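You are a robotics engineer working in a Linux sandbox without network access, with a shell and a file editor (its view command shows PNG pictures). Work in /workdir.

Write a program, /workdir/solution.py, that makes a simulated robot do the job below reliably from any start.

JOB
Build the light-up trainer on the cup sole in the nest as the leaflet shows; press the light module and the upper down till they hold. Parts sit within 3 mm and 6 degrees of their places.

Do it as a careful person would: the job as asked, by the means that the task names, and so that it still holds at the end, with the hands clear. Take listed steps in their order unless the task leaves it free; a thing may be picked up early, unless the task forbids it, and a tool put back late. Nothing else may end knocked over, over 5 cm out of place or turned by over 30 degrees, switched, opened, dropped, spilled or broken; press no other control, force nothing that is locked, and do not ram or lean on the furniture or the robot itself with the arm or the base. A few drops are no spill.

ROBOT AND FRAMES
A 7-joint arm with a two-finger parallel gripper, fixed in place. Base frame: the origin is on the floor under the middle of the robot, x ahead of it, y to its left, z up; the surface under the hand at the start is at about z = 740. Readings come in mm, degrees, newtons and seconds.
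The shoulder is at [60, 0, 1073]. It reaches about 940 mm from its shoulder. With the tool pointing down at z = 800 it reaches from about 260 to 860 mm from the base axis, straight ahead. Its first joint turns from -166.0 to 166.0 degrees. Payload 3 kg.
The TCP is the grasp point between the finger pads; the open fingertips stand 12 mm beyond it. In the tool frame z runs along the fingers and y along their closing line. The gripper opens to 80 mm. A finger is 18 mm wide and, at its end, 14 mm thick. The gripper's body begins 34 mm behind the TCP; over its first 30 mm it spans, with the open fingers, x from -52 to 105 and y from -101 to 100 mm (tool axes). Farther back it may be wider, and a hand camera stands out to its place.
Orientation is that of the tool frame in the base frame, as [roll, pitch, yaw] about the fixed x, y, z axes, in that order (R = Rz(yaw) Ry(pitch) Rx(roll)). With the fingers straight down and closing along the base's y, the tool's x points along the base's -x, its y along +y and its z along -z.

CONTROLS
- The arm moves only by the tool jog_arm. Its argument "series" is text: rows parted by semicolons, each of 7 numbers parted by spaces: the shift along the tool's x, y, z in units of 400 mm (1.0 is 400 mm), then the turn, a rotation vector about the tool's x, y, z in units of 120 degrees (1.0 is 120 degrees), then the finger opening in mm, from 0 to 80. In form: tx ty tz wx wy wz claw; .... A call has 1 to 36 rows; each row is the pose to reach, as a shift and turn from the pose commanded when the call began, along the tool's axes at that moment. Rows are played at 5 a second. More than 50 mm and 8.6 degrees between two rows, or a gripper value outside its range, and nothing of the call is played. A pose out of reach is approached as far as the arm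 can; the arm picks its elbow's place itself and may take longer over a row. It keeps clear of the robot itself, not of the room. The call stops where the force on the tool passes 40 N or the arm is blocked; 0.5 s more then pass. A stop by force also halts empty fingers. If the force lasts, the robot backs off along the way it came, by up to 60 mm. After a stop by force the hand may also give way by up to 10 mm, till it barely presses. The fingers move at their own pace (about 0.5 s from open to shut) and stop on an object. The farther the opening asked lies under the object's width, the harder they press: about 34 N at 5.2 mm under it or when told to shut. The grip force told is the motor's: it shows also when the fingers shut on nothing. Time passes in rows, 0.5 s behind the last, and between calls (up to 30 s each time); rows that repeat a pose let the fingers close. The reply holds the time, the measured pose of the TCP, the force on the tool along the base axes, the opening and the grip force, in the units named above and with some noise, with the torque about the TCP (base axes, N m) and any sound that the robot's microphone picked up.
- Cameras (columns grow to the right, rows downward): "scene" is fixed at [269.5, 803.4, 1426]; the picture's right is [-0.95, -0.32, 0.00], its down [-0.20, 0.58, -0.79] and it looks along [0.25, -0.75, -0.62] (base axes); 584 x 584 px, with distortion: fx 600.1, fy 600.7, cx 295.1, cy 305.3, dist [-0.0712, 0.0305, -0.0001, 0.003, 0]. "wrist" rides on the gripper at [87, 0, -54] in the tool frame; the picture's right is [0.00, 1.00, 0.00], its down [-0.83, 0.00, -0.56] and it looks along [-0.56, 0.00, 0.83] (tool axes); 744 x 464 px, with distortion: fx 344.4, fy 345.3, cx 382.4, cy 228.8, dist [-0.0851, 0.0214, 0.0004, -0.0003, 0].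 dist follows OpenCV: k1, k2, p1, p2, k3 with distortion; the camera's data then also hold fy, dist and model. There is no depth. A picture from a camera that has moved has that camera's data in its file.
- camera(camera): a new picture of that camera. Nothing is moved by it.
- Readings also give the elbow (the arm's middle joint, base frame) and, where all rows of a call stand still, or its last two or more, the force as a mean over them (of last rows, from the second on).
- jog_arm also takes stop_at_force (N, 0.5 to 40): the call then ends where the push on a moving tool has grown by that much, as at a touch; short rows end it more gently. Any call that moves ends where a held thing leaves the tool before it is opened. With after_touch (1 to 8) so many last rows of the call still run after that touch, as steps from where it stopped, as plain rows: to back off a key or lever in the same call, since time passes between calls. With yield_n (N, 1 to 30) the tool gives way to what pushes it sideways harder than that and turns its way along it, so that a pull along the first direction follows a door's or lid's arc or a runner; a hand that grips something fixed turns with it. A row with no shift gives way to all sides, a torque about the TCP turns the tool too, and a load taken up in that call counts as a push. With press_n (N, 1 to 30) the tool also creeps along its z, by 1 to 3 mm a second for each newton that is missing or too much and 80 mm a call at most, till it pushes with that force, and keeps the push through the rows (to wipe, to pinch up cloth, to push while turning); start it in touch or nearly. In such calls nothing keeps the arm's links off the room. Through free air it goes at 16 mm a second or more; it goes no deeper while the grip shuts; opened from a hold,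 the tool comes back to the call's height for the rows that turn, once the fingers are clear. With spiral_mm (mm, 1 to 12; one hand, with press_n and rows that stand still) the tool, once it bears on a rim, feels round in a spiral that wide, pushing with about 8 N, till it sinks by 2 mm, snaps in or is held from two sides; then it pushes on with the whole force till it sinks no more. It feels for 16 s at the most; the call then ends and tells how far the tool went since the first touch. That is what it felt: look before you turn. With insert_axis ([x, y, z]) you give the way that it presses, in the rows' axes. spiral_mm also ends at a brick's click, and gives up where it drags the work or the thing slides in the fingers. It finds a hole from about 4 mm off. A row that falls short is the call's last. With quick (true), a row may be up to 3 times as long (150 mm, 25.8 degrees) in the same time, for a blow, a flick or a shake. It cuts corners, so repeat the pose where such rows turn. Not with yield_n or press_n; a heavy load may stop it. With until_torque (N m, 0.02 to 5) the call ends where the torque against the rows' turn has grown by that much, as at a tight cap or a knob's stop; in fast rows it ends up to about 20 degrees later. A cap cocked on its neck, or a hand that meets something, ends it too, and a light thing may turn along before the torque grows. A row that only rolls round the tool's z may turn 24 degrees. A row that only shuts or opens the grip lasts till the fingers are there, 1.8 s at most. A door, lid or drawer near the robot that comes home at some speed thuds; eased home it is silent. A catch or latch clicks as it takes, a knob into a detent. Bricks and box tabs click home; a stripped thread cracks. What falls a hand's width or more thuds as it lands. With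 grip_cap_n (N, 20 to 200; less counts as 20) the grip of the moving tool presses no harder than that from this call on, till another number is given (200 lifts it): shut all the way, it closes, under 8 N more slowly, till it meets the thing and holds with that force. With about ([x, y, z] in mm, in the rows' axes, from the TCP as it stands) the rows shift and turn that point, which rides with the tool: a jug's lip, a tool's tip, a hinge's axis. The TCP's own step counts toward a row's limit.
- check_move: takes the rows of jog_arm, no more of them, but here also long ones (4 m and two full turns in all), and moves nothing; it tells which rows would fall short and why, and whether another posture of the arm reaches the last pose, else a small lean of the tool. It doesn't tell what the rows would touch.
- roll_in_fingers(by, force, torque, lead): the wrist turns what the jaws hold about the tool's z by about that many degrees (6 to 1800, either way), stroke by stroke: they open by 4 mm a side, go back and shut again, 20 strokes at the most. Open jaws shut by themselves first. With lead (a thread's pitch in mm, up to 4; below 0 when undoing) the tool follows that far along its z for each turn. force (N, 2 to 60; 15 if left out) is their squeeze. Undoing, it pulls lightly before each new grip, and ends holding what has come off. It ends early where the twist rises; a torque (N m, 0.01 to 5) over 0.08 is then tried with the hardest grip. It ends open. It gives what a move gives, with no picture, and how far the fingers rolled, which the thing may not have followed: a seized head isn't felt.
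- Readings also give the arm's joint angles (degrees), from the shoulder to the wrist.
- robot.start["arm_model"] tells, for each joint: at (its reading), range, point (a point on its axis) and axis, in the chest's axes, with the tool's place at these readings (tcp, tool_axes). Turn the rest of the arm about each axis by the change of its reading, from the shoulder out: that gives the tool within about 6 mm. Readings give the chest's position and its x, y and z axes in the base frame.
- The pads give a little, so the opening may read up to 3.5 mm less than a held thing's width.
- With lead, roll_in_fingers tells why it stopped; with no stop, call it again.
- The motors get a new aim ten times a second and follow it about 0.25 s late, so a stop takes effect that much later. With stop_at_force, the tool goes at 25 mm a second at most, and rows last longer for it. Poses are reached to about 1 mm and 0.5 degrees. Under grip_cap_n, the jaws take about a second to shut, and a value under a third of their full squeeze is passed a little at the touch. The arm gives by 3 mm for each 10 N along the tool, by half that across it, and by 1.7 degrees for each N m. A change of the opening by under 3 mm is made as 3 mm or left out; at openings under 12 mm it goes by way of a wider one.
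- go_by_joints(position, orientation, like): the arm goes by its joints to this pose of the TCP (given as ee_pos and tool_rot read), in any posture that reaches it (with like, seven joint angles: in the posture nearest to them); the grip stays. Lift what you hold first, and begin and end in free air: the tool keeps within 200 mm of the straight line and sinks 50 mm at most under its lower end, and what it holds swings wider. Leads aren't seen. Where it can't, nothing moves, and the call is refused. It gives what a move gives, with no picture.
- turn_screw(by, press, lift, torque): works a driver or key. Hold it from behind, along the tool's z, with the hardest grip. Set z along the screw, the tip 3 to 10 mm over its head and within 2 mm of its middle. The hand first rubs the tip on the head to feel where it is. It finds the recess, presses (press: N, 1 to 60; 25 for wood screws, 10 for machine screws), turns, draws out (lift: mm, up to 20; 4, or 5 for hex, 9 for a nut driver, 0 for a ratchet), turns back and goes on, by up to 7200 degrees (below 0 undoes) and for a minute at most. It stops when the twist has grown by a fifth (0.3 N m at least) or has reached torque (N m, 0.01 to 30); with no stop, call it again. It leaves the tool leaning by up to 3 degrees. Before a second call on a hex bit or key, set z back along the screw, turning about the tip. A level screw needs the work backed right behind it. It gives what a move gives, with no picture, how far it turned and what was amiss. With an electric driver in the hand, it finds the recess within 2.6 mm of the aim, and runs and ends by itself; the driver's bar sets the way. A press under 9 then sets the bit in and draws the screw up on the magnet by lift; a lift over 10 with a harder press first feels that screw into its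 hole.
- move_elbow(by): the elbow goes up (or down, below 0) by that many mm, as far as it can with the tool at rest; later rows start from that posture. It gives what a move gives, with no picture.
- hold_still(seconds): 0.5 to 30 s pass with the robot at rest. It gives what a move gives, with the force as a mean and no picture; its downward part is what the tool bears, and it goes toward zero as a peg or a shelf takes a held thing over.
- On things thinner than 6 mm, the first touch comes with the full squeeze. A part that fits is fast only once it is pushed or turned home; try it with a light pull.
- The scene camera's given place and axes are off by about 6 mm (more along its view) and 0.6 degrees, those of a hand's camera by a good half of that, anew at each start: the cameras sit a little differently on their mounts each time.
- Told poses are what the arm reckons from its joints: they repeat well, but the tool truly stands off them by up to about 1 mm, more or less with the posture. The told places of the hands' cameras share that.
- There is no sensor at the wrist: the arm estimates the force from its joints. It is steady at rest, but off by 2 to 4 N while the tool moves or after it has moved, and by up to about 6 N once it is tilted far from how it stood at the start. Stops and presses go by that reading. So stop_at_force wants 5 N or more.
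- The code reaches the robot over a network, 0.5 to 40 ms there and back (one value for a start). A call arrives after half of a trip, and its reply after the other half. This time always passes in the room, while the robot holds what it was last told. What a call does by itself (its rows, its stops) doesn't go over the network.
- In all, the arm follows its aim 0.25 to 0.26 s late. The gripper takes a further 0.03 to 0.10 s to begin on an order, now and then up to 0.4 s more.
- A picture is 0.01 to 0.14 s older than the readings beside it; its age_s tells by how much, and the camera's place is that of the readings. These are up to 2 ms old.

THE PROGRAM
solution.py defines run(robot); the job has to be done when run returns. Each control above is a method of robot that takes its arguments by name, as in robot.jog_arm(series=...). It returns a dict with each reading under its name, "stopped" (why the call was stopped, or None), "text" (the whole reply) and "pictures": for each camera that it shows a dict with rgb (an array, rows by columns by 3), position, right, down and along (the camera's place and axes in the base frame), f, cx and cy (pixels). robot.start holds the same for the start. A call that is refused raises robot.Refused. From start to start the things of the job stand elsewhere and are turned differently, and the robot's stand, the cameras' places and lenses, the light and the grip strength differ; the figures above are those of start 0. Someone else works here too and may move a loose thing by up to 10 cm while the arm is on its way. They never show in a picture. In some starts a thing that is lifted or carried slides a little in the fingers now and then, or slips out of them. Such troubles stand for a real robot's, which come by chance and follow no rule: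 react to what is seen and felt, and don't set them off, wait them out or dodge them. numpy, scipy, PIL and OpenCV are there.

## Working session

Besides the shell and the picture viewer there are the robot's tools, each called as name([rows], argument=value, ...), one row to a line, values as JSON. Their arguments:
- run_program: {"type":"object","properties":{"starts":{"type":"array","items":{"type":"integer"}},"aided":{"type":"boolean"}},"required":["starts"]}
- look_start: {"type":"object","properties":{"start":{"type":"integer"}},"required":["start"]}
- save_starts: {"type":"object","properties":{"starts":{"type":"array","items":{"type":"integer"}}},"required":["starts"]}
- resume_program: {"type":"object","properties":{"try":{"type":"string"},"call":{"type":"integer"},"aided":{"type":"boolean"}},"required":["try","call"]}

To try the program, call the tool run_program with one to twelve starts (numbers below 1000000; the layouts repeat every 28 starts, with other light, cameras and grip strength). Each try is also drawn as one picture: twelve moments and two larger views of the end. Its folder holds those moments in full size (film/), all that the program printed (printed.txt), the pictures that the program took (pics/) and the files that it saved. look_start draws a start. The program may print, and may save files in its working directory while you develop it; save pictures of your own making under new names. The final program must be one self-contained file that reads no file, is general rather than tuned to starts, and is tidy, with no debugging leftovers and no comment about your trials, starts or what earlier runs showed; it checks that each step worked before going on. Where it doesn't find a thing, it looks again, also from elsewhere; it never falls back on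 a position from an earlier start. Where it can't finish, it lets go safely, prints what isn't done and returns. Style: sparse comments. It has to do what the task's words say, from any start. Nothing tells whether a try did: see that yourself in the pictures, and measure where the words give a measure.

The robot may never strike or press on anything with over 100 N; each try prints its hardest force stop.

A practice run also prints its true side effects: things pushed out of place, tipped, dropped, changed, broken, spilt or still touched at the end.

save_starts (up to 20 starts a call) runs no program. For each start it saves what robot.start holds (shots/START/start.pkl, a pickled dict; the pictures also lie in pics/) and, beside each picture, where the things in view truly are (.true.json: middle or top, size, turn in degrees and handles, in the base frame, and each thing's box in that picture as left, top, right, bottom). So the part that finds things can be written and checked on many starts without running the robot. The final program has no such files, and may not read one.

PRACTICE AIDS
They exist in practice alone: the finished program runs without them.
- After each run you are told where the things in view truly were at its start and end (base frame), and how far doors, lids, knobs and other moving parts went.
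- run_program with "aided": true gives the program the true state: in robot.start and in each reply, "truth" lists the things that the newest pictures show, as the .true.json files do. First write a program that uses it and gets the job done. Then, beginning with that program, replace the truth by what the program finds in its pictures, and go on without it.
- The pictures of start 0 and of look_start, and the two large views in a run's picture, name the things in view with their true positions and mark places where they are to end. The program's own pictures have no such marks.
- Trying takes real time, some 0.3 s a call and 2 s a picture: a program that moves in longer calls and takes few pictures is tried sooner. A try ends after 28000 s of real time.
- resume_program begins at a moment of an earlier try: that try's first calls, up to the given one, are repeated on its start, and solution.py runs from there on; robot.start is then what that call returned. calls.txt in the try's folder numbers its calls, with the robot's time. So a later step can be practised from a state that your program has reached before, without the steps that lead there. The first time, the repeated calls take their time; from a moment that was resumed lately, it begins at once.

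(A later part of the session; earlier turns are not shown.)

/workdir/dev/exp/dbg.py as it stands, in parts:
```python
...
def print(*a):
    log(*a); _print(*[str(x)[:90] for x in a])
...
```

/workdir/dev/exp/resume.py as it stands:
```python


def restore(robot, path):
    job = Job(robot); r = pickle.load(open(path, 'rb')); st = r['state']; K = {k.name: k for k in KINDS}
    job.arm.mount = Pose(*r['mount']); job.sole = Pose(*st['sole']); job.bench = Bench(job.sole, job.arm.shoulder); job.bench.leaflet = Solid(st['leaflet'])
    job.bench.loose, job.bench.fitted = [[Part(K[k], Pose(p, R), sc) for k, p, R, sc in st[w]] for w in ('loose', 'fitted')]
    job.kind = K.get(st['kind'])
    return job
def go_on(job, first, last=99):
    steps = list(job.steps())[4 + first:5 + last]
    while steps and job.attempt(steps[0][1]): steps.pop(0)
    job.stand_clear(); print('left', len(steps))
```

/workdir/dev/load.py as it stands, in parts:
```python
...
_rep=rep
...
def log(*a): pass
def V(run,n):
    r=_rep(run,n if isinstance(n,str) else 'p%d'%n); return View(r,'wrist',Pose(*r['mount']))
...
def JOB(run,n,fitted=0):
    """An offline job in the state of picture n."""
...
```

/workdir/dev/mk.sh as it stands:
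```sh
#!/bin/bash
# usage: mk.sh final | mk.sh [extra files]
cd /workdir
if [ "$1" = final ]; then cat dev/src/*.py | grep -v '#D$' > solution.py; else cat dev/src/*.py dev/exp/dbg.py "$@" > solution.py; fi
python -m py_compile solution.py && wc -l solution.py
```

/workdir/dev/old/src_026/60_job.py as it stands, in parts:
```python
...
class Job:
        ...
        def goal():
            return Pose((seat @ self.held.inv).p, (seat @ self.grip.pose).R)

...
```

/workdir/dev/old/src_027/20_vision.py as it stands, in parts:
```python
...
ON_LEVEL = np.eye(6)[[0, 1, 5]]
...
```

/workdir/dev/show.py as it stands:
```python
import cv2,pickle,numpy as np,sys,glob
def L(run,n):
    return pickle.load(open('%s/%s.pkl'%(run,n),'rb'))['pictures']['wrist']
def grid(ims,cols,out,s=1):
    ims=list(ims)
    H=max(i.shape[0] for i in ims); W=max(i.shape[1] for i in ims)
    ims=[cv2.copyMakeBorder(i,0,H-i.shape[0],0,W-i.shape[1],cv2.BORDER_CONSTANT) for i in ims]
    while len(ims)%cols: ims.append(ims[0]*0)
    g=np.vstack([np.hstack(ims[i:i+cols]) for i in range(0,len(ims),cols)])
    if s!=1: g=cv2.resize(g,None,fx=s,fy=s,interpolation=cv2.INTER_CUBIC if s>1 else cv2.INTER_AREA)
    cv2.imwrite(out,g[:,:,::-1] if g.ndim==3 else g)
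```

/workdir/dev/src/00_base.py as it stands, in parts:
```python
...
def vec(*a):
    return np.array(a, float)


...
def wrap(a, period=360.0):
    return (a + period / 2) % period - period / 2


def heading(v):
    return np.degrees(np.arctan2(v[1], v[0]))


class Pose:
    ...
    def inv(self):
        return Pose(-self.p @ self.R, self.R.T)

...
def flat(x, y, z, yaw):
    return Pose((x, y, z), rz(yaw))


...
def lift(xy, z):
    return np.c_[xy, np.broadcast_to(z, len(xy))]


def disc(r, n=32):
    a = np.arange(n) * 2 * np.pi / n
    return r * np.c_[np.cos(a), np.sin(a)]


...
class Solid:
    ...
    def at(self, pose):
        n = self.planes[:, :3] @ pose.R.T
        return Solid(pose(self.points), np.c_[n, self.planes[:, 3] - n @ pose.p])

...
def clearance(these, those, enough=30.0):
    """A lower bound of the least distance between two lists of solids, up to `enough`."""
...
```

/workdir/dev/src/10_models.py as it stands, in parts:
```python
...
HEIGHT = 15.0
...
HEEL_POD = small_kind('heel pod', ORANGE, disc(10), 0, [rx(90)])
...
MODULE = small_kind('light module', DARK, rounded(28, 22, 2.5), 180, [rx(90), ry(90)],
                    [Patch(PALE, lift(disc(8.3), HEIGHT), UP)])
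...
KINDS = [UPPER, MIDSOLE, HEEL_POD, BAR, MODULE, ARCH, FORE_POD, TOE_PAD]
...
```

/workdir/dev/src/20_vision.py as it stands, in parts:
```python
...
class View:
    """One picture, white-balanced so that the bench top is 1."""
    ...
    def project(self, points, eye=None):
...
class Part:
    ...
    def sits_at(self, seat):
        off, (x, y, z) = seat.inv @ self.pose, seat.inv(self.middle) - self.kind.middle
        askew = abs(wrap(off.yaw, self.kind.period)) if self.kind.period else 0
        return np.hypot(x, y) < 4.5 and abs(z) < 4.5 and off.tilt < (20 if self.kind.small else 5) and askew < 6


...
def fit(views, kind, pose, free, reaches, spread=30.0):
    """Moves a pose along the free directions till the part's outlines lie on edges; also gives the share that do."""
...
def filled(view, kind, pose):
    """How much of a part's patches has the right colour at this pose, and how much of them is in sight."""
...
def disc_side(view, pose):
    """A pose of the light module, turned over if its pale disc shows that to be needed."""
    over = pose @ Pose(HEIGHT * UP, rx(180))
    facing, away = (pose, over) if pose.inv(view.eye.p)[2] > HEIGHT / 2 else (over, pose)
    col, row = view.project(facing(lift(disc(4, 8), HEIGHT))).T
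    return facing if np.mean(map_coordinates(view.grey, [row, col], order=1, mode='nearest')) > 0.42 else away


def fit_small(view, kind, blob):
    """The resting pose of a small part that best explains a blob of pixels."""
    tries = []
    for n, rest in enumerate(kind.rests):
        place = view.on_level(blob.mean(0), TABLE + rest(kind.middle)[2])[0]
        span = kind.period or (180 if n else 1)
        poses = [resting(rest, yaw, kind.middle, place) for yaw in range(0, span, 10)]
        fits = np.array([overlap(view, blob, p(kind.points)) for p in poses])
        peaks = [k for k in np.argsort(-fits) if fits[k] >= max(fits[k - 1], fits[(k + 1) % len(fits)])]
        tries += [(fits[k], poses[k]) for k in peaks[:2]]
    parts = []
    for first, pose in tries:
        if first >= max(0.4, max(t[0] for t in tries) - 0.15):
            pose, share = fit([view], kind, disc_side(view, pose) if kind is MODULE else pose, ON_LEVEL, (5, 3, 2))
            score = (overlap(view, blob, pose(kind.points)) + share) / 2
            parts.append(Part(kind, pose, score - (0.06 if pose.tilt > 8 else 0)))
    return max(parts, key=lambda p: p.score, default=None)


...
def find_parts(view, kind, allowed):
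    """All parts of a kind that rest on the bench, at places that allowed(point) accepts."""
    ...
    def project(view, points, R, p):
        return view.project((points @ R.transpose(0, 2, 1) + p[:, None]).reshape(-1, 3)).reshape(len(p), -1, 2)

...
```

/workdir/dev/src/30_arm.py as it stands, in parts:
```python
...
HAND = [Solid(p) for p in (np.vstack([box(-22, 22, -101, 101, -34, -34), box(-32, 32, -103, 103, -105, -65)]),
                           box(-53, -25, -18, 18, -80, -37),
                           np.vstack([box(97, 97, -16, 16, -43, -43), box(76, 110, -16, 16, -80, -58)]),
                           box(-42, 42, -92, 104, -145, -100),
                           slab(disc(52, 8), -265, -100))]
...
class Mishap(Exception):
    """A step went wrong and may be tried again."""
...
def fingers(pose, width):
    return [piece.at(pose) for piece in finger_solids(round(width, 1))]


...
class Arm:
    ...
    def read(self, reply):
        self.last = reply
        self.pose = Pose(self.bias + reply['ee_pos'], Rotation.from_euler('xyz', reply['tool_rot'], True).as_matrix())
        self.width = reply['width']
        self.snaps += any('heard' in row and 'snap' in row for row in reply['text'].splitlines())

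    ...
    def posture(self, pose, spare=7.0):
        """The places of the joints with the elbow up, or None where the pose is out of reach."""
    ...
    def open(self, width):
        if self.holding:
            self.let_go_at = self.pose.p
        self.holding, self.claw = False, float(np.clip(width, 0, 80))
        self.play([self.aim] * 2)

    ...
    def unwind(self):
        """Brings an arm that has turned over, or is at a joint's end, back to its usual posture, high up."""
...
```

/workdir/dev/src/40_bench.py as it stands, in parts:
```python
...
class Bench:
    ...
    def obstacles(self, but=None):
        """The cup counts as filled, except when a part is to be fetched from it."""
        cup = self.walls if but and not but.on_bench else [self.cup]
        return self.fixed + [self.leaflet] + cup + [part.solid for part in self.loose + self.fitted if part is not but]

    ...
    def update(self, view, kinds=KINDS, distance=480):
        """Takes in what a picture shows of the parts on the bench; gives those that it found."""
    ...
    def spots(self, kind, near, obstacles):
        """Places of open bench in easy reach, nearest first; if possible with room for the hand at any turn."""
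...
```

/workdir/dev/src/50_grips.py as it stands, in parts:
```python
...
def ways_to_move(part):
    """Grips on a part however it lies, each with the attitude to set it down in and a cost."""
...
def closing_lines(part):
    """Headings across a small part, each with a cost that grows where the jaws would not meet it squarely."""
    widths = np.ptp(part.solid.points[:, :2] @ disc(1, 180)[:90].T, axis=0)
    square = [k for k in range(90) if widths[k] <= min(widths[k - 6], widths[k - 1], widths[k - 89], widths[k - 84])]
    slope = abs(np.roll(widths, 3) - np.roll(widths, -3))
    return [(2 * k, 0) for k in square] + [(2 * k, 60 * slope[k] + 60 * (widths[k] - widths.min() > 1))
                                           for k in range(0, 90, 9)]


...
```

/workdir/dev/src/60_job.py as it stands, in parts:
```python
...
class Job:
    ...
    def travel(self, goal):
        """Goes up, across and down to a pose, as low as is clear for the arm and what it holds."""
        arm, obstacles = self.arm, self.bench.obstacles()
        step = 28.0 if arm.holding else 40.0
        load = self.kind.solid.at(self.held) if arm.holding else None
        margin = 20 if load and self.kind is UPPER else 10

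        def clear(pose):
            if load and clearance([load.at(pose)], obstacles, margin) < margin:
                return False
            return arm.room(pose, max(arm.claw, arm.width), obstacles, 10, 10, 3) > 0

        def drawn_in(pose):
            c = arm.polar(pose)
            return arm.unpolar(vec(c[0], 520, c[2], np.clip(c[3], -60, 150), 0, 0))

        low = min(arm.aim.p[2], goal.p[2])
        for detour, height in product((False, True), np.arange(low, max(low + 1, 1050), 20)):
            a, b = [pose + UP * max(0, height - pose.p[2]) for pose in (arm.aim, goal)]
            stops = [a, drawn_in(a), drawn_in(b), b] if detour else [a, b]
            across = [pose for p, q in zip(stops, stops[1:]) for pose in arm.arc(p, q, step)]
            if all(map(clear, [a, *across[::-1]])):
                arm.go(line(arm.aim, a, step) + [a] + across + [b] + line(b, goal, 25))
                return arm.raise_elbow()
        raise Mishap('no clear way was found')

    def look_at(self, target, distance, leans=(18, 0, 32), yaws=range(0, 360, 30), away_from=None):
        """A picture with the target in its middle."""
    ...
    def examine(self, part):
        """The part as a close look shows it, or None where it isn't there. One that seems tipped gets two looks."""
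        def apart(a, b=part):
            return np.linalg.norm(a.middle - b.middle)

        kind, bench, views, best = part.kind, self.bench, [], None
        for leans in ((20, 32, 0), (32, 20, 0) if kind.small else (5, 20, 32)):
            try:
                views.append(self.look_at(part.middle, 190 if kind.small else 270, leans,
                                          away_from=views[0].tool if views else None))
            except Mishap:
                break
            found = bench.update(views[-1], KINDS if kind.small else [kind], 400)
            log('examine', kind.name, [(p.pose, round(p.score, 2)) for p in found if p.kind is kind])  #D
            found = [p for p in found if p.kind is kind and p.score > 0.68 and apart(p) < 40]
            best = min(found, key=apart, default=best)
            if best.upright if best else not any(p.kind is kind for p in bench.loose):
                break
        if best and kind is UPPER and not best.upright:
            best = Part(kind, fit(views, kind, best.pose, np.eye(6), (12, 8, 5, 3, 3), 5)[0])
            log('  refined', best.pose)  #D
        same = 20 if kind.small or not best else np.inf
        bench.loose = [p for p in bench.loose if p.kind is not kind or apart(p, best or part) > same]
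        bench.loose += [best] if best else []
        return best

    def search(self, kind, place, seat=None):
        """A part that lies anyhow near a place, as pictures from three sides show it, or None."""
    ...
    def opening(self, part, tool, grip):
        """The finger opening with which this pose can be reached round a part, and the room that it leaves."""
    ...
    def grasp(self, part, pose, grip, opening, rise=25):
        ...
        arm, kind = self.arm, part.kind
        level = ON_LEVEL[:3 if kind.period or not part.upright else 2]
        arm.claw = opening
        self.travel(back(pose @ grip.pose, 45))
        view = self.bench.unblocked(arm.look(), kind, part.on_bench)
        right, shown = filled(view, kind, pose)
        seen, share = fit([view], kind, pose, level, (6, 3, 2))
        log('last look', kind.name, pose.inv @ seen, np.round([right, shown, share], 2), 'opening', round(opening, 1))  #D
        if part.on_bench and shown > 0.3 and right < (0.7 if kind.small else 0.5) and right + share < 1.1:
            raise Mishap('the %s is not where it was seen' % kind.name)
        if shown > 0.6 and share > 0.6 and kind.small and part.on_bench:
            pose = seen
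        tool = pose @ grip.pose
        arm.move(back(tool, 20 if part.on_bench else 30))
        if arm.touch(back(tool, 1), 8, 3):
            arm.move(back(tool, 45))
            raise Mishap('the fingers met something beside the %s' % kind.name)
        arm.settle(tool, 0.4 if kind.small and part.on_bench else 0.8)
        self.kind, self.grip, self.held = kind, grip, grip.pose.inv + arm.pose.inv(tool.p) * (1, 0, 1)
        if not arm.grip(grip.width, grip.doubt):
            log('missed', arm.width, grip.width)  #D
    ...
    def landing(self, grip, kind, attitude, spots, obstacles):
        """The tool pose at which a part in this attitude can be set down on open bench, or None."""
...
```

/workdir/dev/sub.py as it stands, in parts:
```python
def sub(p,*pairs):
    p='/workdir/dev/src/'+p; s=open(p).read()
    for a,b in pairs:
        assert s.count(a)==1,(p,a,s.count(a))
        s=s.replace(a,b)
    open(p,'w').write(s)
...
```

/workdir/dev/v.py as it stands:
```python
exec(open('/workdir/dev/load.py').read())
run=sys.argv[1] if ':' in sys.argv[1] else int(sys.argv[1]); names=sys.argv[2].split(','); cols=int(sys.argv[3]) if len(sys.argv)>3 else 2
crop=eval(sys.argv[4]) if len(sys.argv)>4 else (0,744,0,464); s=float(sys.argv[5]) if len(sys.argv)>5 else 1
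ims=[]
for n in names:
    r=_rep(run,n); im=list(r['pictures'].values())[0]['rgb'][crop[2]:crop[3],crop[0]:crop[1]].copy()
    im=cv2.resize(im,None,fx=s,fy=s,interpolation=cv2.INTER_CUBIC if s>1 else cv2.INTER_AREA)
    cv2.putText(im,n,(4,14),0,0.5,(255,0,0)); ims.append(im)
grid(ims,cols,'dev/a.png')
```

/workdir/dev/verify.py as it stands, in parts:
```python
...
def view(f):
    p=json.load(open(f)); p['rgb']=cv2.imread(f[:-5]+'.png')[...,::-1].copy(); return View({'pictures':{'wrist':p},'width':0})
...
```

View /workdir/dev/a.png

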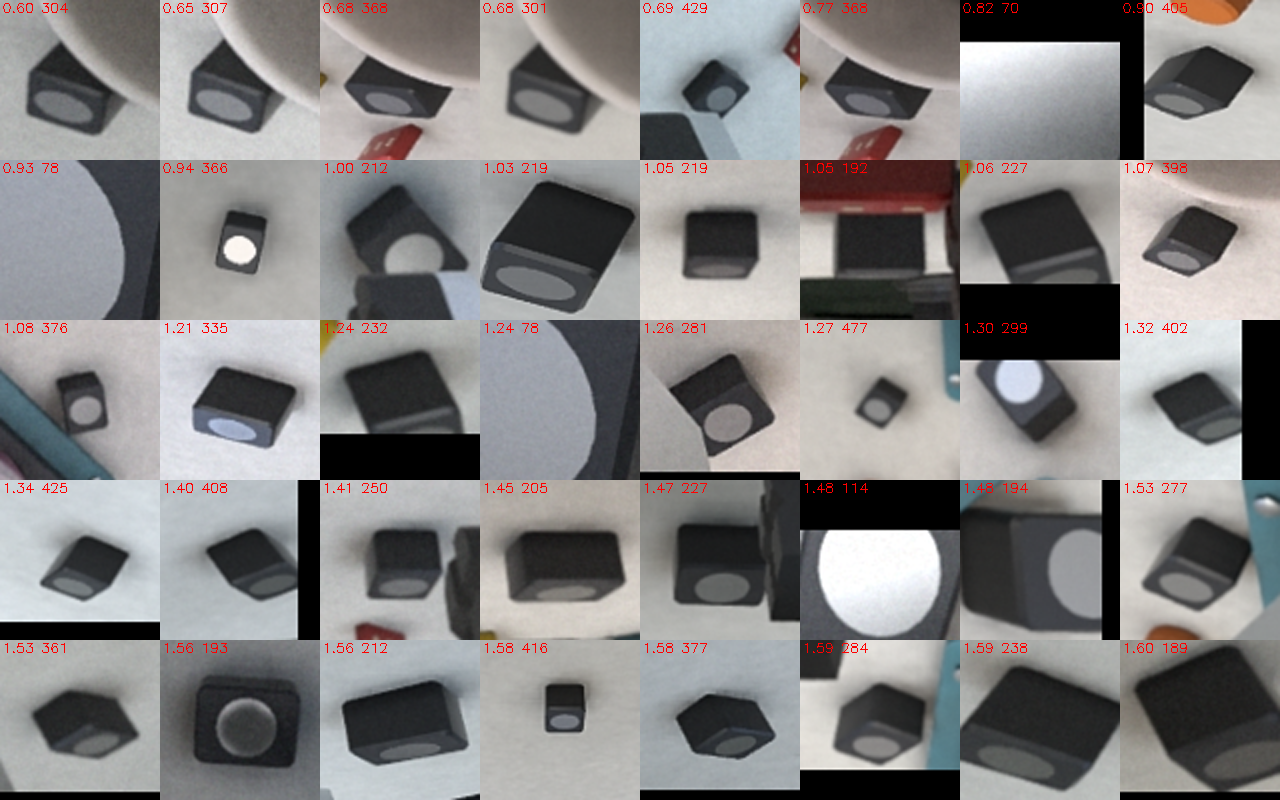

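```bash
cd /workdir && cat dev/sub.py && cat > /tmp/e.py <<'EOF'
exec(open('/workdir/dev/sub.py').read())
sub('20_vision.py',
('''    """A pose of the light module, turned over if its pale disc shows that to be needed."""
''','''    """A pose of the light module, turned over unless its disc is where it says. A plain face can shine, too."""
'''),
('''    col, row = view.project(facing(lift(disc(4, 8), HEIGHT))).T
    return facing if np.mean(map_coordinates(view.grey, [row, col], order=1, mode='nearest')) > 0.42 else away
''','''    middle, ends = [map_coordinates(view.grey, view.project(facing(lift(p, HEIGHT))).T[::-1], order=1, mode='nearest')
                    for p in (disc(4, 8), vec(*product((-11, 11), (-6, -2, 2, 6))))]
    return facing if np.median(middle) > 1.35 * np.percentile(ends, 30) else away
'''),
('''            pose, share = fit([view], kind, disc_side(view, pose) if kind is MODULE else pose, ON_LEVEL, (5, 3, 2))
''','''            for reaches in ((5,), (3, 2)):
                pose, share = fit([view], kind, disc_side(view, pose) if kind is MODULE else pose, ON_LEVEL, reaches)
'''),
("off.tilt < (20 if self.kind.small else 5)","off.tilt < (30 if self.kind.small else 5)"))
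sub('60_job.py',
('''        if part.on_bench and shown > 0.3 and right < (0.7 if kind.small else 0.5) and right + share < 1.1:
            raise Mishap('the %s is not where it was seen' % kind.name)
''','''        if part.on_bench and shown > 0.3 and right < (0.7 if kind.small else 0.5) and right + share < 1.1:
            raise Mishap('the %s is not where it was seen' % kind.name)
        if kind is MODULE and part.upright and part.on_bench and shown > 0.9 and disc_side(view, seen).tilt > 90:
            raise Mishap("the light module's disc does not show")
'''))
EOF
python /tmp/e.py; ls runs/058_start421 | head; cat > /tmp/o.py <<'EOF'
exec(open('/workdir/dev/load.py').read())
j=JOB('58:421',22)
print([(p.kind.name,j.sole.inv(p.middle).round()) for p in j.bench.loose])
j=JOB('58:421',21)
v=V('58:421',21); j.bench.update(v,KINDS,400)
part=min([p for p in j.bench.loose if p.kind is HEEL_POD],key=lambda p:np.linalg.norm(p.middle-j.sole.p))
print(j.sole.inv@part.pose,[(p.kind.name,j.sole.inv(p.middle).round()) for p in j.bench.loose])
mv=ways_to_move(part); print(len(mv))
ok=[(c,g) for g,a,c in mv if j.opening(part,part.pose@g.pose,g)[0]]
print(len(ok)); 
for c,g in sorted(ok,key=lambda m:m[0])[:10]: print(round(c),j.sole.inv@part.pose@g.pose)
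EOF
python /tmp/o.py; python dev/v.py 58:421 p21,p22,p25,p28 2
```

```text
def sub(p,*pairs):
    p='/workdir/dev/src/'+p; s=open(p).read()
    for a,b in pairs:
        assert s.count(a)==1,(p,a,s.count(a))
        s=s.replace(a,b)
    open(p,'w').write(s)
def between(p,a,b,new):
    p='/workdir/dev/src/'+p; s=open(p).read()
    i=s.index(a); j=s.index(b,i) if b else len(s)
    open(p,'w').write(s[:i]+new+s[j:])
calls.txt
film
film.png
log.txt
p1.pkl
p10.pkl
p100.pkl
p101.pkl
p102.pkl
p103.pkl
[('toe pad', array([219., 173., -14.])), ('light bar', array([ 303., -132.,   -7.])), ('midsole', array([-145., -186.,  -17.])), ('lasted upper', array([-344.,  105.,   14.])), ('arch support', array([100., 160., -14.])), ('heel pod', array([157.,  25., -14.])), ('light bar', array([  43., -128.,  -14.])), ('light module', array([158., -92., -14.])), ('forefoot pod', array([-108.,  119.,  -14.])), ('forefoot pod', array([244.,  -0., -14.])), ('heel pod', array([ 25., -78., -14.]))]
(25.2 -78.4 -21.6 | 0.0 0.0 41.4) [('toe pad', array([219., 173., -14.])), ('light bar', array([ 303., -132.,   -7.])), ('midsole', array([-145., -186.,  -17.])), ('lasted upper', array([-344.,  105.,   14.])), ('arch support', array([100., 160., -14.])), ('heel pod', array([157.,  25., -14.])), ('heel pod', array([ 25., -78., -14.])), ('light bar', array([  43., -128.,  -14.])), ('light module', array([158., -92., -14.])), ('forefoot pod', array([-108.,  119.,  -14.])), ('forefoot pod', array([244.,  -0., -14.]))]
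2492
18
13 (26.1 -84.3 -5.1 | 180.0 0.0 98.8)
13 (26.1 -84.3 -5.1 | -180.0 0.0 -81.2)
15 (24.3 -84.3 -5.1 | 180.0 0.0 80.8)
15 (24.3 -84.3 -5.1 | -180.0 0.0 -99.2)
15 (24.3 -84.3 -5.1 | 180.0 0.0 80.8)
15 (24.3 -84.3 -5.1 | -180.0 0.0 -99.2)
16 (24.3 -84.3 -1.1 | 180.0 0.0 80.8)
16 (24.3 -84.3 -1.1 | -180.0 0.0 -99.2)
16 (24.3 -84.3 -1.1 | 180.0 0.0 80.8)
16 (24.3 -84.3 -1.1 | -180.0 0.0 -99.2)
```

View /workdir/dev/a.png

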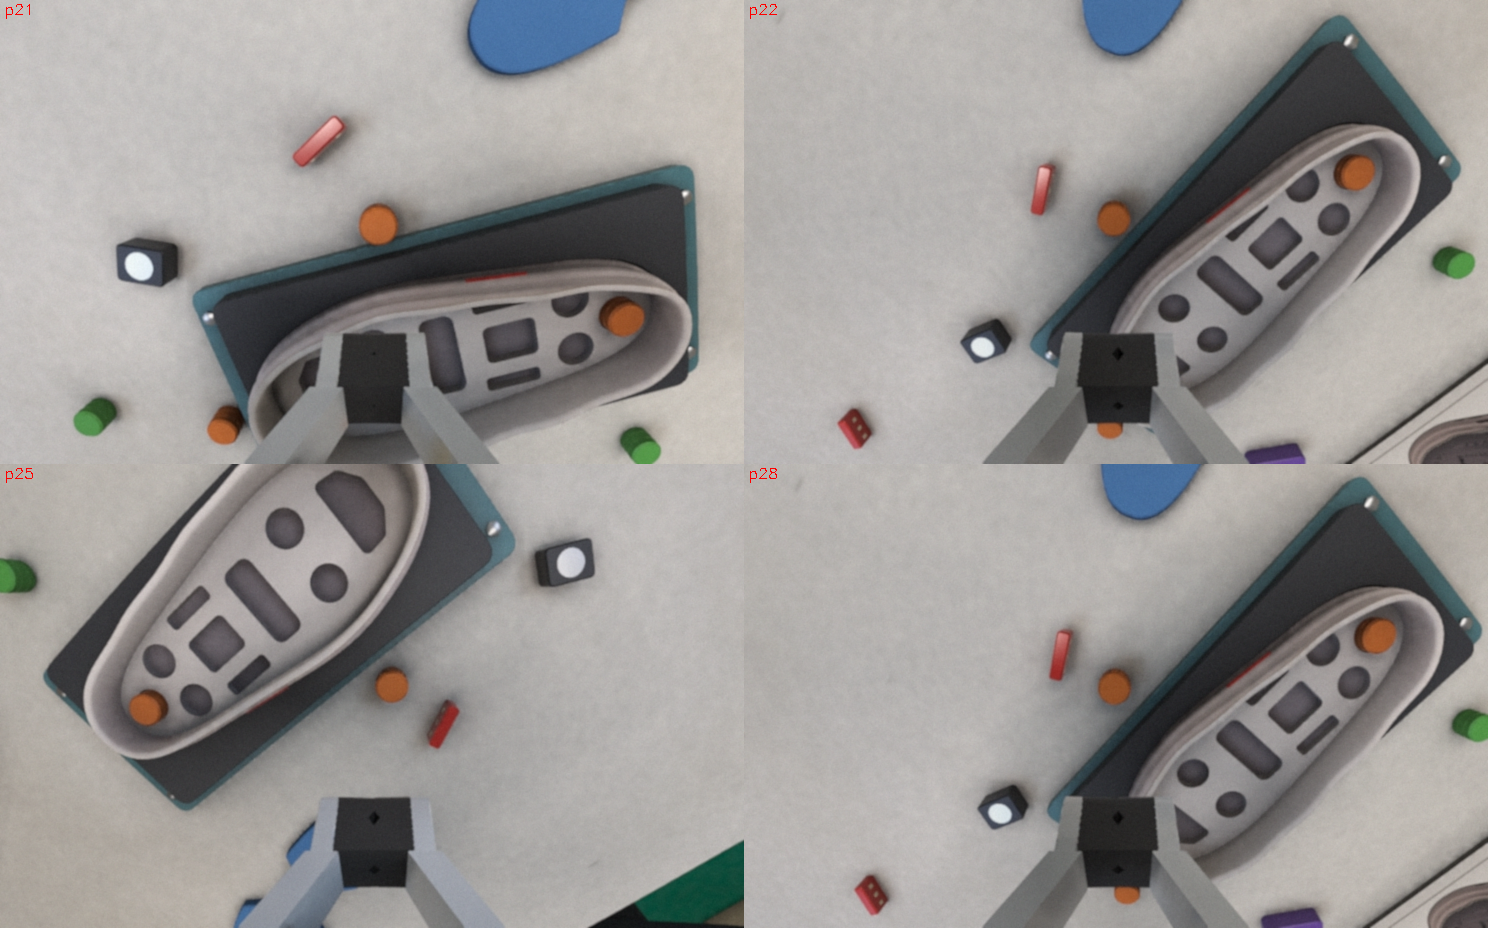

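```bash
cd /workdir && grep -n 'def landing' -A18 dev/src/60_job.py; cat > /tmp/o.py <<'EOF'
exec(open('/workdir/dev/load.py').read())
j=JOB('58:421',22)
j.bench.loose=[p for p in j.bench.loose if np.linalg.norm(j.sole.inv(p.middle)[:2]-(25,-78))>20]
for n in (21,):
    jj=JOB('58:421',n)
    v=V('58:421',21); jj.bench.update(v,KINDS,400)
    part=min([p for p in jj.bench.loose if p.kind is HEEL_POD],key=lambda p:np.linalg.norm(p.middle-jj.sole.p))
    ob=jj.bench.obstacles(part); spots=jj.bench.spots(part.kind,part.middle,ob); print(len(spots),[jj.sole.inv(s).round() for s in spots[:8]])
    ok=[(c,g,a) for g,a,c in ways_to_move(part) if jj.opening(part,part.pose@g.pose,g)[0]]
    for c,g,a in sorted(ok,key=lambda m:m[0])[:6]: print(c,jj.landing(g,part.kind,a,spots,ob))
print(_rep('58:421','p21')['state']['loose'][0][:2])
print([(k,j.sole.inv(p).round(),round(Pose(p,R).yaw),round(s,2)) for k,p,R,s in _rep('58:421','p22')['state']['loose']])
EOF
python /tmp/o.py
```

```text
264:    def landing(self, grip, kind, attitude, spots, obstacles):
265-        """The tool pose at which a part in this attitude can be set down on open bench, or None."""
266-        arm, tool = self.arm, Pose(R=attitude) @ grip.pose
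267-        low = min((kind.points @ attitude.T)[:, 2].min(), min(f.low[2] for f in fingers(tool, 0)) - 1.5)
268-        if min(piece.at(tool).low[2] for piece in HAND) - low < 5:
269-            return None
270-        rest, shuffle = Pose(-low * UP, attitude), 300 if kind.small and abs(attitude[2, 2]) < 0.5 else 0
271-        for spot in spots[:40:3]:
272-            poses = [resting(rest, yaw, kind.middle, spot) for yaw in range(0, 360, 30)]
273-            for pose in sorted(poses, key=lambda p: arm.effort(p @ grip.pose, arm.aim) + shuffle * self.rng.random()):
274-                tool = pose @ grip.pose
275-                if clearance([kind.solid.at(pose + 4 * UP)], obstacles[1:], 15) >= 15 and all(
276-                        arm.room(p, grip.width + 16, obstacles, 2, 2, 12) > 0 for p in (tool, back(tool, 50))):
277-                    return tool
278-        return None
279-
280-    def set_down(self, landing):
281-        arm, kind = self.arm, self.kind
282-        self.travel(landing + 30 * UP)
101 [array([  20., -210.,  -22.]), array([ 110., -180.,  -22.]), array([  50., -210.,  -22.]), array([  80., -210.,  -22.]), array([ 140., -180.,  -22.]), array([ 110., -210.,  -22.]), array([ 140., -210.,  -22.]), array([ 170., -180.,  -22.])]
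13.23490457249801 (341.0 304.5 756.5 | -180.0 0.0 -156.0)
13.23490457249801 (330.0 299.6 756.5 | 180.0 0.0 -156.0)
15.297046574060687 (340.4 305.6 756.5 | -180.0 0.0 -144.0)
15.297046574060687 (330.7 298.5 756.5 | -180.0 0.0 -144.0)
15.299535038304526 (340.4 305.6 756.5 | -180.0 0.0 -144.0)
15.299535038304526 (330.7 298.5 756.5 | -180.0 0.0 -144.0)
('heel pod', array([597.02, 372.29, 740.  ]))
[('toe pad', array([219., 173., -22.]), 12, np.float64(0.87)), ('light bar', array([ 299., -138.,   -7.]), 9, np.float64(0.82)), ('midsole', array([-144., -185.,  -22.]), 156, np.float64(1.0)), ('lasted upper', array([-320.,   53.,   19.]), 160, np.float64(0.87)), ('arch support', array([100., 160., -22.]), 8, np.float64(0.82)), ('heel pod', array([157.,  25., -22.]), 51, np.float64(0.93)), ('light bar', array([  43., -128.,  -22.]), 163, np.float64(0.75)), ('light module', array([158., -92., -22.]), 112, np.float64(0.82)), ('forefoot pod', array([-108.,  119.,  -22.]), 58, np.float64(0.96)), ('forefoot pod', array([244.,  -0., -22.]), 26, np.float64(0.94)), ('heel pod', array([ 25., -78., -22.]), -6, np.float64(0.94))]
```

```bash
cd /workdir && cat > /tmp/o.py <<'EOF'
exec(open('/workdir/dev/load.py').read())
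j=JOB('58:421',22)
part=min([p for p in j.bench.loose if p.kind is HEEL_POD],key=lambda p:np.linalg.norm(p.middle-j.sole.p))
print(j.sole.inv@part.pose, part.on_bench, part.upright)
cl=closing_lines(part); print([(round(wrap(y-j.sole.yaw,180)),round(c)) for y,c in cl])
ob=j.bench.obstacles(part)
mv=ways_to_move(part)
ok=[(c,g,a) for g,a,c in mv if j.opening(part,part.pose@g.pose,g)[0]]
print(len(mv),len(ok))
for c,g,a in sorted(mv and [(c,g,a) for g,a,c in mv],key=lambda m:m[0]):
    t=j.sole.inv@part.pose@g.pose
    if abs(wrap(t.yaw-90,180))<12 and t.tilt>179 and t.p[1]<-82:
        T=part.pose@g.pose
        print(round(c),t,g.width,[round(clearance(fingers(T,g.width+6),[o],9),1) for o in ob if clearance(fingers(T,g.width+6),[o],9)<9],round(clearance([h.at(T) for h in HAND],ob,20),1), j.arm.posture(T) is not None)
EOF
python /tmp/o.py
```

```text
(25.2 -78.4 -21.6 | 0.0 0.0 38.7) True True
[(67, 0), (-79, 0), (-57, 0), (-23, 0), (11, 0), (33, 0), (45, 0), (63, 1), (81, 1), (-81, 1), (-63, 1), (-45, 0), (-27, 1), (-9, 1), (9, 1), (27, 1)]
2489 12
13 (26.2 -84.4 -5.1 | 180.0 0.0 98.8) 19.956112600847973 [np.float64(6.0), np.float64(2.3), np.float64(7.0)] 13.6 True
13 (26.2 -84.4 -5.1 | 180.0 0.0 -81.2) 19.956112600847973 [np.float64(6.0), np.float64(2.3), np.float64(7.0)] 9.9 True
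13 (24.3 -84.3 -5.1 | 180.0 0.0 80.8) 19.973431819249164 [np.float64(6.0), np.float64(2.1), np.float64(6.7)] 12.2 True
13 (24.3 -84.3 -5.1 | 180.0 0.0 -99.2) 19.973431819249164 [np.float64(6.0), np.float64(2.1), np.float64(6.7)] 9.9 True
15 (26.4 -84.3 -5.1 | 180.0 0.0 100.8) 19.909469830961598 [np.float64(6.0), np.float64(1.4), np.float64(5.7)] 12.6 True
15 (26.4 -84.3 -5.1 | 180.0 0.0 -79.2) 19.909469830961598 [np.float64(6.0), np.float64(1.4), np.float64(5.7)] 9.9 True
16 (26.4 -84.3 -1.1 | 180.0 0.0 100.8) 19.909469830961598 [np.float64(1.4), np.float64(5.7)] 13.8 True
16 (26.4 -84.3 -1.1 | 180.0 0.0 -79.2) 19.909469830961598 [np.float64(1.4), np.float64(5.7)] 13.8 True
16 (26.2 -84.4 -1.1 | 180.0 0.0 98.8) 19.956112600847973 [np.float64(2.3), np.float64(7.0)] 14.8 True
16 (26.2 -84.4 -1.1 | 180.0 0.0 -81.2) 19.956112600847973 [np.float64(2.3), np.float64(7.0)] 13.9 True
17 (24.3 -84.3 -1.1 | 180.0 0.0 80.8) 19.973431819249164 [np.float64(2.1), np.float64(6.7)] 13.5 True
17 (24.3 -84.3 -1.1 | 180.0 0.0 -99.2) 19.973431819249164 [np.float64(2.1), np.float64(6.7)] 13.5 True
41 (26.2 -84.4 1.9 | 180.0 0.0 98.8) 19.956112600847973 [np.float64(2.3), np.float64(7.0)] 15.8 True
41 (26.2 -84.4 1.9 | 180.0 0.0 -81.2) 19.956112600847973 [np.float64(2.3), np.float64(7.0)] 15.8 True
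42 (24.3 -84.3 1.9 | 180.0 0.0 80.8) 19.973431819249164 [np.float64(2.1), np.float64(6.7)] 14.4 True
42 (24.3 -84.3 1.9 | 180.0 0.0 -99.2) 19.973431819249164 [np.float64(2.1), np.float64(6.7)] 14.4 True
42 (26.4 -84.3 1.9 | 180.0 0.0 100.8) 19.909469830961598 [np.float64(1.9), np.float64(5.7)] 14.7 True
42 (26.4 -84.3 1.9 | 180.0 0.0 -79.2) 19.909469830961598 [np.float64(1.9), np.float64(5.7)] 14.7 True
```

```bash
cd /workdir && cat > /tmp/e.py <<'EOF'
exec(open('/workdir/dev/sub.py').read())
sub('50_grips.py',("for k in range(0, 90, 9)]","for k in range(0, 90, 5)]"))
sub('60_job.py',('''        low = min(arm.aim.p[2], goal.p[2])
''','''        if not arm.holding:
            arm.unwind()
        low = min(arm.aim.p[2], goal.p[2])
'''))
EOF
python /tmp/e.py; grep -c unwind runs/05[68]_*/log.txt | grep -v ':0'; grep -n 'camera' runs/058_start416/calls.txt | sed -n '59,62p' | cut -c1-120; grep -n 'camera' runs/058_start421/calls.txt | sed -n '20,21p' | cut -c1-120
cat > /tmp/o.py <<'EOF'
exec(open('/workdir/dev/load.py').read())
for n in (54,60,61,62):
    v=V('58:416',n); print(n,[(p.pose,round(p.score,2)) for p in find_parts(v,MODULE,lambda p:np.linalg.norm(p[:2]-(529,338))<25 or np.linalg.norm(p[:2]-(467,281))<25)])
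rows=pickle.load(open('/tmp/disc_rows.pkl','rb'))
import collections
c=collections.Counter()
for down,d,a,b,f in rows:
    if d>240: continue
    r=pickle.load(open(f,'rb')); v=View(r,'wrist',Pose(*r['mount'])); t=[t for t in r['truth'] if t['name']=='light module'][0]; p0=vec(*t['centre'])
    if np.linalg.norm(v.project(p0)[0]-v.centre)>110: continue
    ps=find_parts(v,MODULE,lambda p:np.linalg.norm(p-p0)<25)
    key=(bool(down),int(round(max(ps,key=lambda p:p.score).pose.tilt)) if ps else None); c[key]+=1
    if key not in((False,0),(True,180)): print(f,d,key,[round(p.score,2) for p in ps])
print(c)
EOF
python /tmp/o.py
```

```text
runs/058_start421/log.txt:1
287:287 432.9 s camera
289:289 437.3 s camera
291:291 441.8 s camera
293:293 444.9 s camera
69:69 117.4 s camera
71:71 119.5 s camera
54 [((467.0 281.3 740.0 | 0.0 0.0 153.2), np.float64(0.92))]
60 [((529.9 337.5 755.0 | 180.0 0.0 169.1), np.float64(0.92))]
61 [((529.6 338.1 755.0 | 180.0 0.0 169.2), np.float64(0.92))]
62 [((529.5 338.9 755.0 | 180.0 0.0 169.2), np.float64(0.89))]
/workdir/runs/033_start19/p49.pkl 110.46549994769323 (False, None) []
/workdir/runs/034_start7/p50.pkl 117.23627199402368 (False, 90) [np.float64(0.58)]
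/workdir/runs/034_start9/p52.pkl 114.71586232867226 (False, 90) [np.float64(0.58)]
/workdir/runs/040_start15/p154.pkl 100.36334065387733 (False, 90) [np.float64(0.61)]
/workdir/runs/041_start18/p58.pkl 110.32020837672101 (False, 90) [np.float64(0.6)]
/workdir/runs/041_start25/p49.pkl 113.70133691984245 (False, 90) [np.float64(0.57)]
/workdir/runs/043_start37/p98.pkl 112.43487926396278 (False, 90) [np.float64(0.53)]
/workdir/runs/056_start311/p47.pkl 106.20779488993017 (False, 90) [np.float64(0.53)]
/workdir/runs/056_start326/p55.pkl 108.07356132115595 (False, 90) [np.float64(0.55)]
/workdir/runs/058_start417/p47.pkl 111.622887595383 (False, 90) [np.float64(0.59)]
Counter({(False, 0): 281, (False, 90): 9, (True, 180): 6, (False, None): 1})
```

```bash
cd /workdir && cat > /tmp/o.py <<'EOF'
exec(open('/workdir/dev/load.py').read())
import re
out=[]
for lg in sorted(glob.glob('/workdir/runs/0[3-5]*/log.txt')):
    for l in open(lg):
        m=re.search(r' p(\d+) last look light module',l)
        if not m: continue
        try: r=pickle.load(open(lg.replace('log.txt','p%s.pkl'%m[1]),'rb'))
        except Exception: continue
        t=[t for t in r.get('truth') or [] if t['name']=='light module']
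        if not t or abs(t[0]['centre'][2]-747.5)>2 or t[0]['tilt']>5: continue
        t=t[0]; v=View(r,'wrist',Pose(*r['mount'])); pose=flat(*t['centre'][:2],740,t['yaw'])
        if np.linalg.norm(v.tool.p[:2]-pose.p[:2])>45: continue
        pose,share=fit([v],MODULE,pose,ON_LEVEL,(6,3,2))
        mid,ends=[map_coordinates(v.grey, v.project(pose(lift(p, HEIGHT))).T[::-1], order=1, mode='nearest') for p in (disc(4, 8), vec(*product((-11, 11), (-6, -2, 2, 6))))]
        out.append((round(float(np.median(mid)/np.percentile(ends,30)),2),round(float(filled(v,MODULE,pose)[1]),2),lg[14:-8],m[1]))
print(len(out),sorted(out)[:12])
EOF
python /tmp/o.py
cat > dev/exp/x.py <<'EOF'
def run(robot):
    job = restore(robot, '/workdir/runs/058_start416/p60.pkl'); job.arm.claw = 0.0
    go_on(job, 5, 6)
EOF
dev/mk.sh dev/exp/resume.py dev/exp/x.py
```

```text
97 [(2.22, 1.0, '033_start5', '48'), (2.24, 1.0, '041_start18', '45'), (2.29, 1.0, '034_start9', '42'), (2.31, 1.0, '056_start326', '51'), (2.35, 1.0, '041_start18', '51'), (2.4, 1.0, '041_start27', '44'), (2.45, 1.0, '058_start421', '105'), (2.54, 1.0, '041_start18', '54'), (2.56, 1.0, '041_start27', '47'), (2.6, 1.0, '041_start18', '48'), (2.6, 1.0, '056_start325', '43'), (2.68, 1.0, '048_start211', '49')]
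1917 solution.py
```

resume_program(try="058_start416", call=287, aided=true)

```text
start 416: the program ran to its end; ended at 862 s after 265 calls; force stops 0; side effects: none; picture: runs/059_start416/film.png
truly, at the start (base frame, mm): heel pod middle [489.0, 362.0, 747.0], turned -176.0 degrees; heel pod middle [605.0, 607.0, 747.0], turned 46.0 degrees; heel pod middle [672.0, 486.0, 747.0], turned 171.0 degrees; forefoot pod middle [365.0, 343.0, 747.0], turned -76.0 degrees; forefoot pod middle [716.0, 97.0, 747.0], turned -18.0 degrees; light bar middle [658.0, 242.0, 747.0], turned 143.0 degrees; light bar middle [593.0, 258.0, 747.0], turned 41.0 degrees; arch support middle [719.0, 344.0, 747.0], turned -53.0 degrees; toe pad middle [808.0, 396.0, 748.0], turned -167.0 degrees; midsole middle [121.0, 608.0, 744.0], turned -122.0 degrees; light module middle [466.0, 281.0, 747.0], turned 154.0 degrees; lasted upper middle [446.0, 764.0, 774.0], turned 134.0 degrees; cup sole middle [505.0, 500.0, 766.0], turned -45.0 degrees
truly, at the end (base frame, mm): heel pod middle [447.0, 535.0, 762.0], turned -166.0 degrees; heel pod middle [441.0, 563.0, 762.0], turned 146.0 degrees; heel pod middle [469.0, 557.0, 762.0], turned 145.0 degrees; forefoot pod middle [365.0, 343.0, 747.0], turned -76.0 degrees; light bar middle [467.0, 502.0, 762.0], turned 136.0 degrees; light bar middle [502.0, 538.0, 762.0], turned 135.0 degrees; arch support middle [510.0, 495.0, 762.0], turned -45.0 degrees; toe pad middle [808.0, 396.0, 748.0], turned -167.0 degrees; midsole middle [121.0, 608.0, 744.0], turned -122.0 degrees; light module middle [483.0, 521.0, 764.0], turned 135.0 degrees; lasted upper middle [446.0, 764.0, 774.0], turned 134.0 degrees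; cup sole middle [505.0, 501.0, 766.0], turned -45.0 degrees; leaflet middle [727.0, 727.0, 873.0], turned -45.0 degrees
Trouble: the light module cannot be brought into a good place
left 0
```

```bash
cd /workdir && grep -v 'strays\|track\|gripped\|calibr\|nest\|leaflet\|hover\|survey' runs/059_start416/log.txt | cut -c1-230
```

```text
  435 p1 examine light module [((529.9 337.4 755.0 | 180.0 0.0 169.2), 0.9)]
  440 p2 examine light module [((529.5 338.2 755.0 | 180.0 0.0 169.2), 0.92)]
  440 p2 shift light module [ 35. 574. 759.  45.  20. -20.] [ 35. 518. 761. 135. -35. -35.] (136.7 -99.8 -2.9 | 180.0 28.0 -53.9) 16
  447 p3 last look light module (-0.0 1.4 0.0 | 0.0 0.0 0.4) [1.   0.76 1.  ] opening 44.2
  473 p5 examine light module [((482.5 297.5 751.0 | 90.0 0.0 78.6), 0.89)]
  478 p6 examine light module [((497.2 294.7 751.0 | -90.0 0.0 78.3), 0.92), ((287.8 192.3 751.0 | -90.0 0.0 134.2), 0.54)]
  478 p6 shift light module [ 35. 514. 763. 133. -32. -30.] [ 29. 496. 763.  49.  25. -22.] (126.6 -158.8 0.6 | 180.0 -44.0 34.1) 16
  484 p7 last look light module (-0.8 0.0 -0.5 | 0.0 -0.2 -0.0) [0.62 1.   0.73] opening 44.1
  514 p9 examine light module [((492.8 253.6 755.0 | 180.0 0.0 167.3), 0.91), ((314.1 148.6 755.0 | 180.0 0.0 135.0), 0.58)]
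  519 p10 examine light module [((493.7 253.9 755.0 | 180.0 0.0 167.2), 0.92)]
  519 p10 shift light module [ 29. 512. 759. 139.  19.  21.] [ 36. 498. 769. -48.  42.  37.] (179.6 -172.0 -3.1 | 180.0 28.0 34.1) 16
  528 p11 last look light module (1.9 -1.5 0.0 | 0.0 0.0 -0.2) [0.98 1.   0.99] opening 38.3
  555 p13 examine light module [((463.4 293.2 754.0 | -164.1 90.0 0.0), 0.88)]
  560 p14 examine light module [((447.9 297.3 754.0 | 16.3 90.0 0.0), 0.93)]
  560 p14 shift light module [ 36. 498. 768. 128.  22.  17.] [ 39. 519. 761. -85.  49.   4.] (119.0 -174.6 6.2 | 180.0 28.0 30.1) 16
  565 p15 last look light module (0.0 -1.0 -0.8 | 0.1 0.0 0.0) [0.49 1.   0.66] opening 38.1
  593 p17 examine light module [((455.1 336.7 755.0 | 180.0 0.0 133.8), 0.91)]
  598 p18 examine light module [((454.3 336.7 755.0 | 180.0 0.0 133.9), 0.93)]
  598 p18 shift light module [ 39. 519. 759.  95.  28.   2.] [ 33. 532. 769. -49.  42.  36.] (94.8 -150.1 -3.1 | 180.0 28.0 0.1) 16
  604 p19 last look light module (1.0 -0.8 0.0 | 0.0 0.0 0.1) [0.99 1.   0.99] opening 38.1
  632 p20 Trouble: the light module cannot be brought into a good place
  632 p20   at (183.8 -124.7 34.1 | -179.3 -56.0 -150.5) 38.1 None [('cup s', 0, 0, 4, 1, 0)]
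  635 p21 examine light module [((504.9 292.9 754.0 | -164.0 90.0 0.0), 0.88)]
  640 p22 examine light module [((489.8 297.0 754.0 | 16.4 90.0 0.0), 0.92), ((288.6 192.0 751.0 | -90.0 -0.0 134.1), 0.54)]
  640 p22 shift light module [ 33. 532. 768. 131.  21.  18.] [ 38. 501. 761.  36. -29.  40.] (148.3 -144.6 6.2 | 180.0 28.0 30.1) 16
  646 p23 last look light module (0.0 -1.1 -1.5 | 0.1 0.0 0.0) [0.49 1.   0.66] opening 38.1
  677 p25 examine light module [((452.0 295.7 755.0 | 180.0 0.0 73.9), 0.91)]
  682 p26 examine light module [((452.5 295.2 755.0 | 180.0 0.0 74.0), 0.93)]
  682 p26 shift light module [ 36. 481. 759.  38.  17. -22.] [  29.  499.  769. -105.   54.  -15.] (117.1 -191.3 -3.1 | 180.0 28.0 -59.9) 16
  689 p27 last look light module (1.3 -0.8 0.0 | 0.0 0.0 0.5) [1. 1. 1.] opening 38.0
  718 p29 examine light module [((708.2 341.2 751.0 | 90.0 0.0 39.0), 0.73), ((497.3 244.7 754.0 | -101.3 90.0 0.0), 0.85), ((304.4 172.5 751.0 | -90.0 0.0 132.8), 0.69)]
  722 p30 examine light module [((496.4 245.2 754.0 | -101.1 90.0 0.0), 0.92)]
  722 p30 shift light module [ 31. 506. 766.  71. -42.  15.] [ 32. 459. 764.  40.  21. -25.] (161.4 -173.3 3.6 | 180.0 -44.0 -31.9) 16
  728 p31 last look light module (0.0 1.0 -0.6 | -0.2 0.0 0.0) [0.57 1.   0.72] opening 38.2
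  759 p33 examine light module [((451.7 254.8 740.0 | 0.0 0.0 71.9), 0.98)]
  763 p34 last look light module (0.9 -0.0 0.0 | 0.0 0.0 0.0) [0.82 1.   1.  ] opening 44.0
  793 p36 lower [0. 0.] [-0.43  0.    4.76] tip 9.16
  795 p36   pressed [-0.49 -0.49  2.26] tip 6.66
  796 p36   release 2.8 [-3.1, -0.8, 2.2]
  804 p36 felt [-29.    0.    8.4] 0.0 1.96
  805 p36 press 12 [-28.93   1.24  10.16] 0
  807 p36 press 22 [-29.16   1.09   9.06] 1
  816 p37 sits light module (-1.8 0.2 0.0 | 0.0 0.0 -0.3) 0.98 0.81 [('light', -31, -1, 1, -179, 0), ('cup s', -1, 0, 4, 1, 0)]
  820 p38 examine arch support [((720.4 344.4 740.0 | 0.0 0.0 126.7), 0.94)]
  824 p39 last look arch support (-0.2 0.4 0.0 | 0.0 0.0 -0.2) [1.   1.   0.99] opening 34.0
  848 p41 lower [0. 0.] [ 0.11  0.5  -0.71] tip 4.05
  848 p41   release 0.1 [-0.7, -0.4, -0.1]
  856 p41 felt [9.  0.  8.4] 0.0 0.35
  860 p42 sits arch support (-0.3 -0.2 0.0 | 0.0 0.0 0.4) 1.0 1.0 [('arch ', 8, -1, 0, 1, 0), ('cup s', 0, 0, 4, 1, 0)]
  862 p42 left 0
```

```bash
cd /workdir && cat > /tmp/e.py <<'EOF'
exec(open('/workdir/dev/sub.py').read())
sub('60_job.py',('''            log('  refined', best.pose)  #D
''','''            log('  refined', best.pose)  #D
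        if best and kind is MODULE and abs(best.pose.tilt - 90) < 8:
            yaws = heading(best.pose.R[:, 2]) + vec(0, 25, -25, 180, 155, 205)
            with suppress(Mishap):
                best = Part(kind, disc_side(self.look_at(best.middle, 190, (-8, 5), yaws), best.pose))
            log('  side', best.pose)  #D
'''))
EOF
python /tmp/e.py; dev/mk.sh dev/exp/resume.py dev/exp/x.py
```

```text
1922 solution.py
```

resume_program(try="058_start416", call=287, aided=true)

```text
start 416: the program ran to its end; ended at 621 s after 127 calls; force stops 0; side effects: none; picture: runs/060_start416/film.png
truly, at the start (base frame, mm): heel pod middle [489.0, 362.0, 747.0], turned -176.0 degrees; heel pod middle [605.0, 607.0, 747.0], turned 46.0 degrees; heel pod middle [672.0, 486.0, 747.0], turned 171.0 degrees; forefoot pod middle [365.0, 343.0, 747.0], turned -76.0 degrees; forefoot pod middle [716.0, 97.0, 747.0], turned -18.0 degrees; light bar middle [658.0, 242.0, 747.0], turned 143.0 degrees; light bar middle [593.0, 258.0, 747.0], turned 41.0 degrees; arch support middle [719.0, 344.0, 747.0], turned -53.0 degrees; toe pad middle [808.0, 396.0, 748.0], turned -167.0 degrees; midsole middle [121.0, 608.0, 744.0], turned -122.0 degrees; light module middle [466.0, 281.0, 747.0], turned 154.0 degrees; lasted upper middle [446.0, 764.0, 774.0], turned 134.0 degrees; cup sole middle [505.0, 500.0, 766.0], turned -45.0 degrees
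truly, at the end (base frame, mm): heel pod middle [448.0, 534.0, 762.0], turned -167.0 degrees; heel pod middle [442.0, 563.0, 762.0], turned 146.0 degrees; heel pod middle [471.0, 556.0, 762.0], turned 146.0 degrees; forefoot pod middle [365.0, 343.0, 747.0], turned -76.0 degrees; light bar middle [468.0, 502.0, 762.0], turned 136.0 degrees; light bar middle [503.0, 537.0, 762.0], turned 135.0 degrees; arch support middle [511.0, 494.0, 762.0], turned -46.0 degrees; toe pad middle [808.0, 396.0, 748.0], turned -167.0 degrees; midsole middle [121.0, 608.0, 744.0], turned -122.0 degrees; light module middle [484.0, 521.0, 763.0], turned 134.0 degrees; lasted upper middle [446.0, 764.0, 774.0], turned 134.0 degrees; cup sole middle [505.0, 500.0, 766.0], turned -45.0 degrees; leaflet middle [727.0, 727.0, 873.0], turned -45.0 degrees
left 0
```

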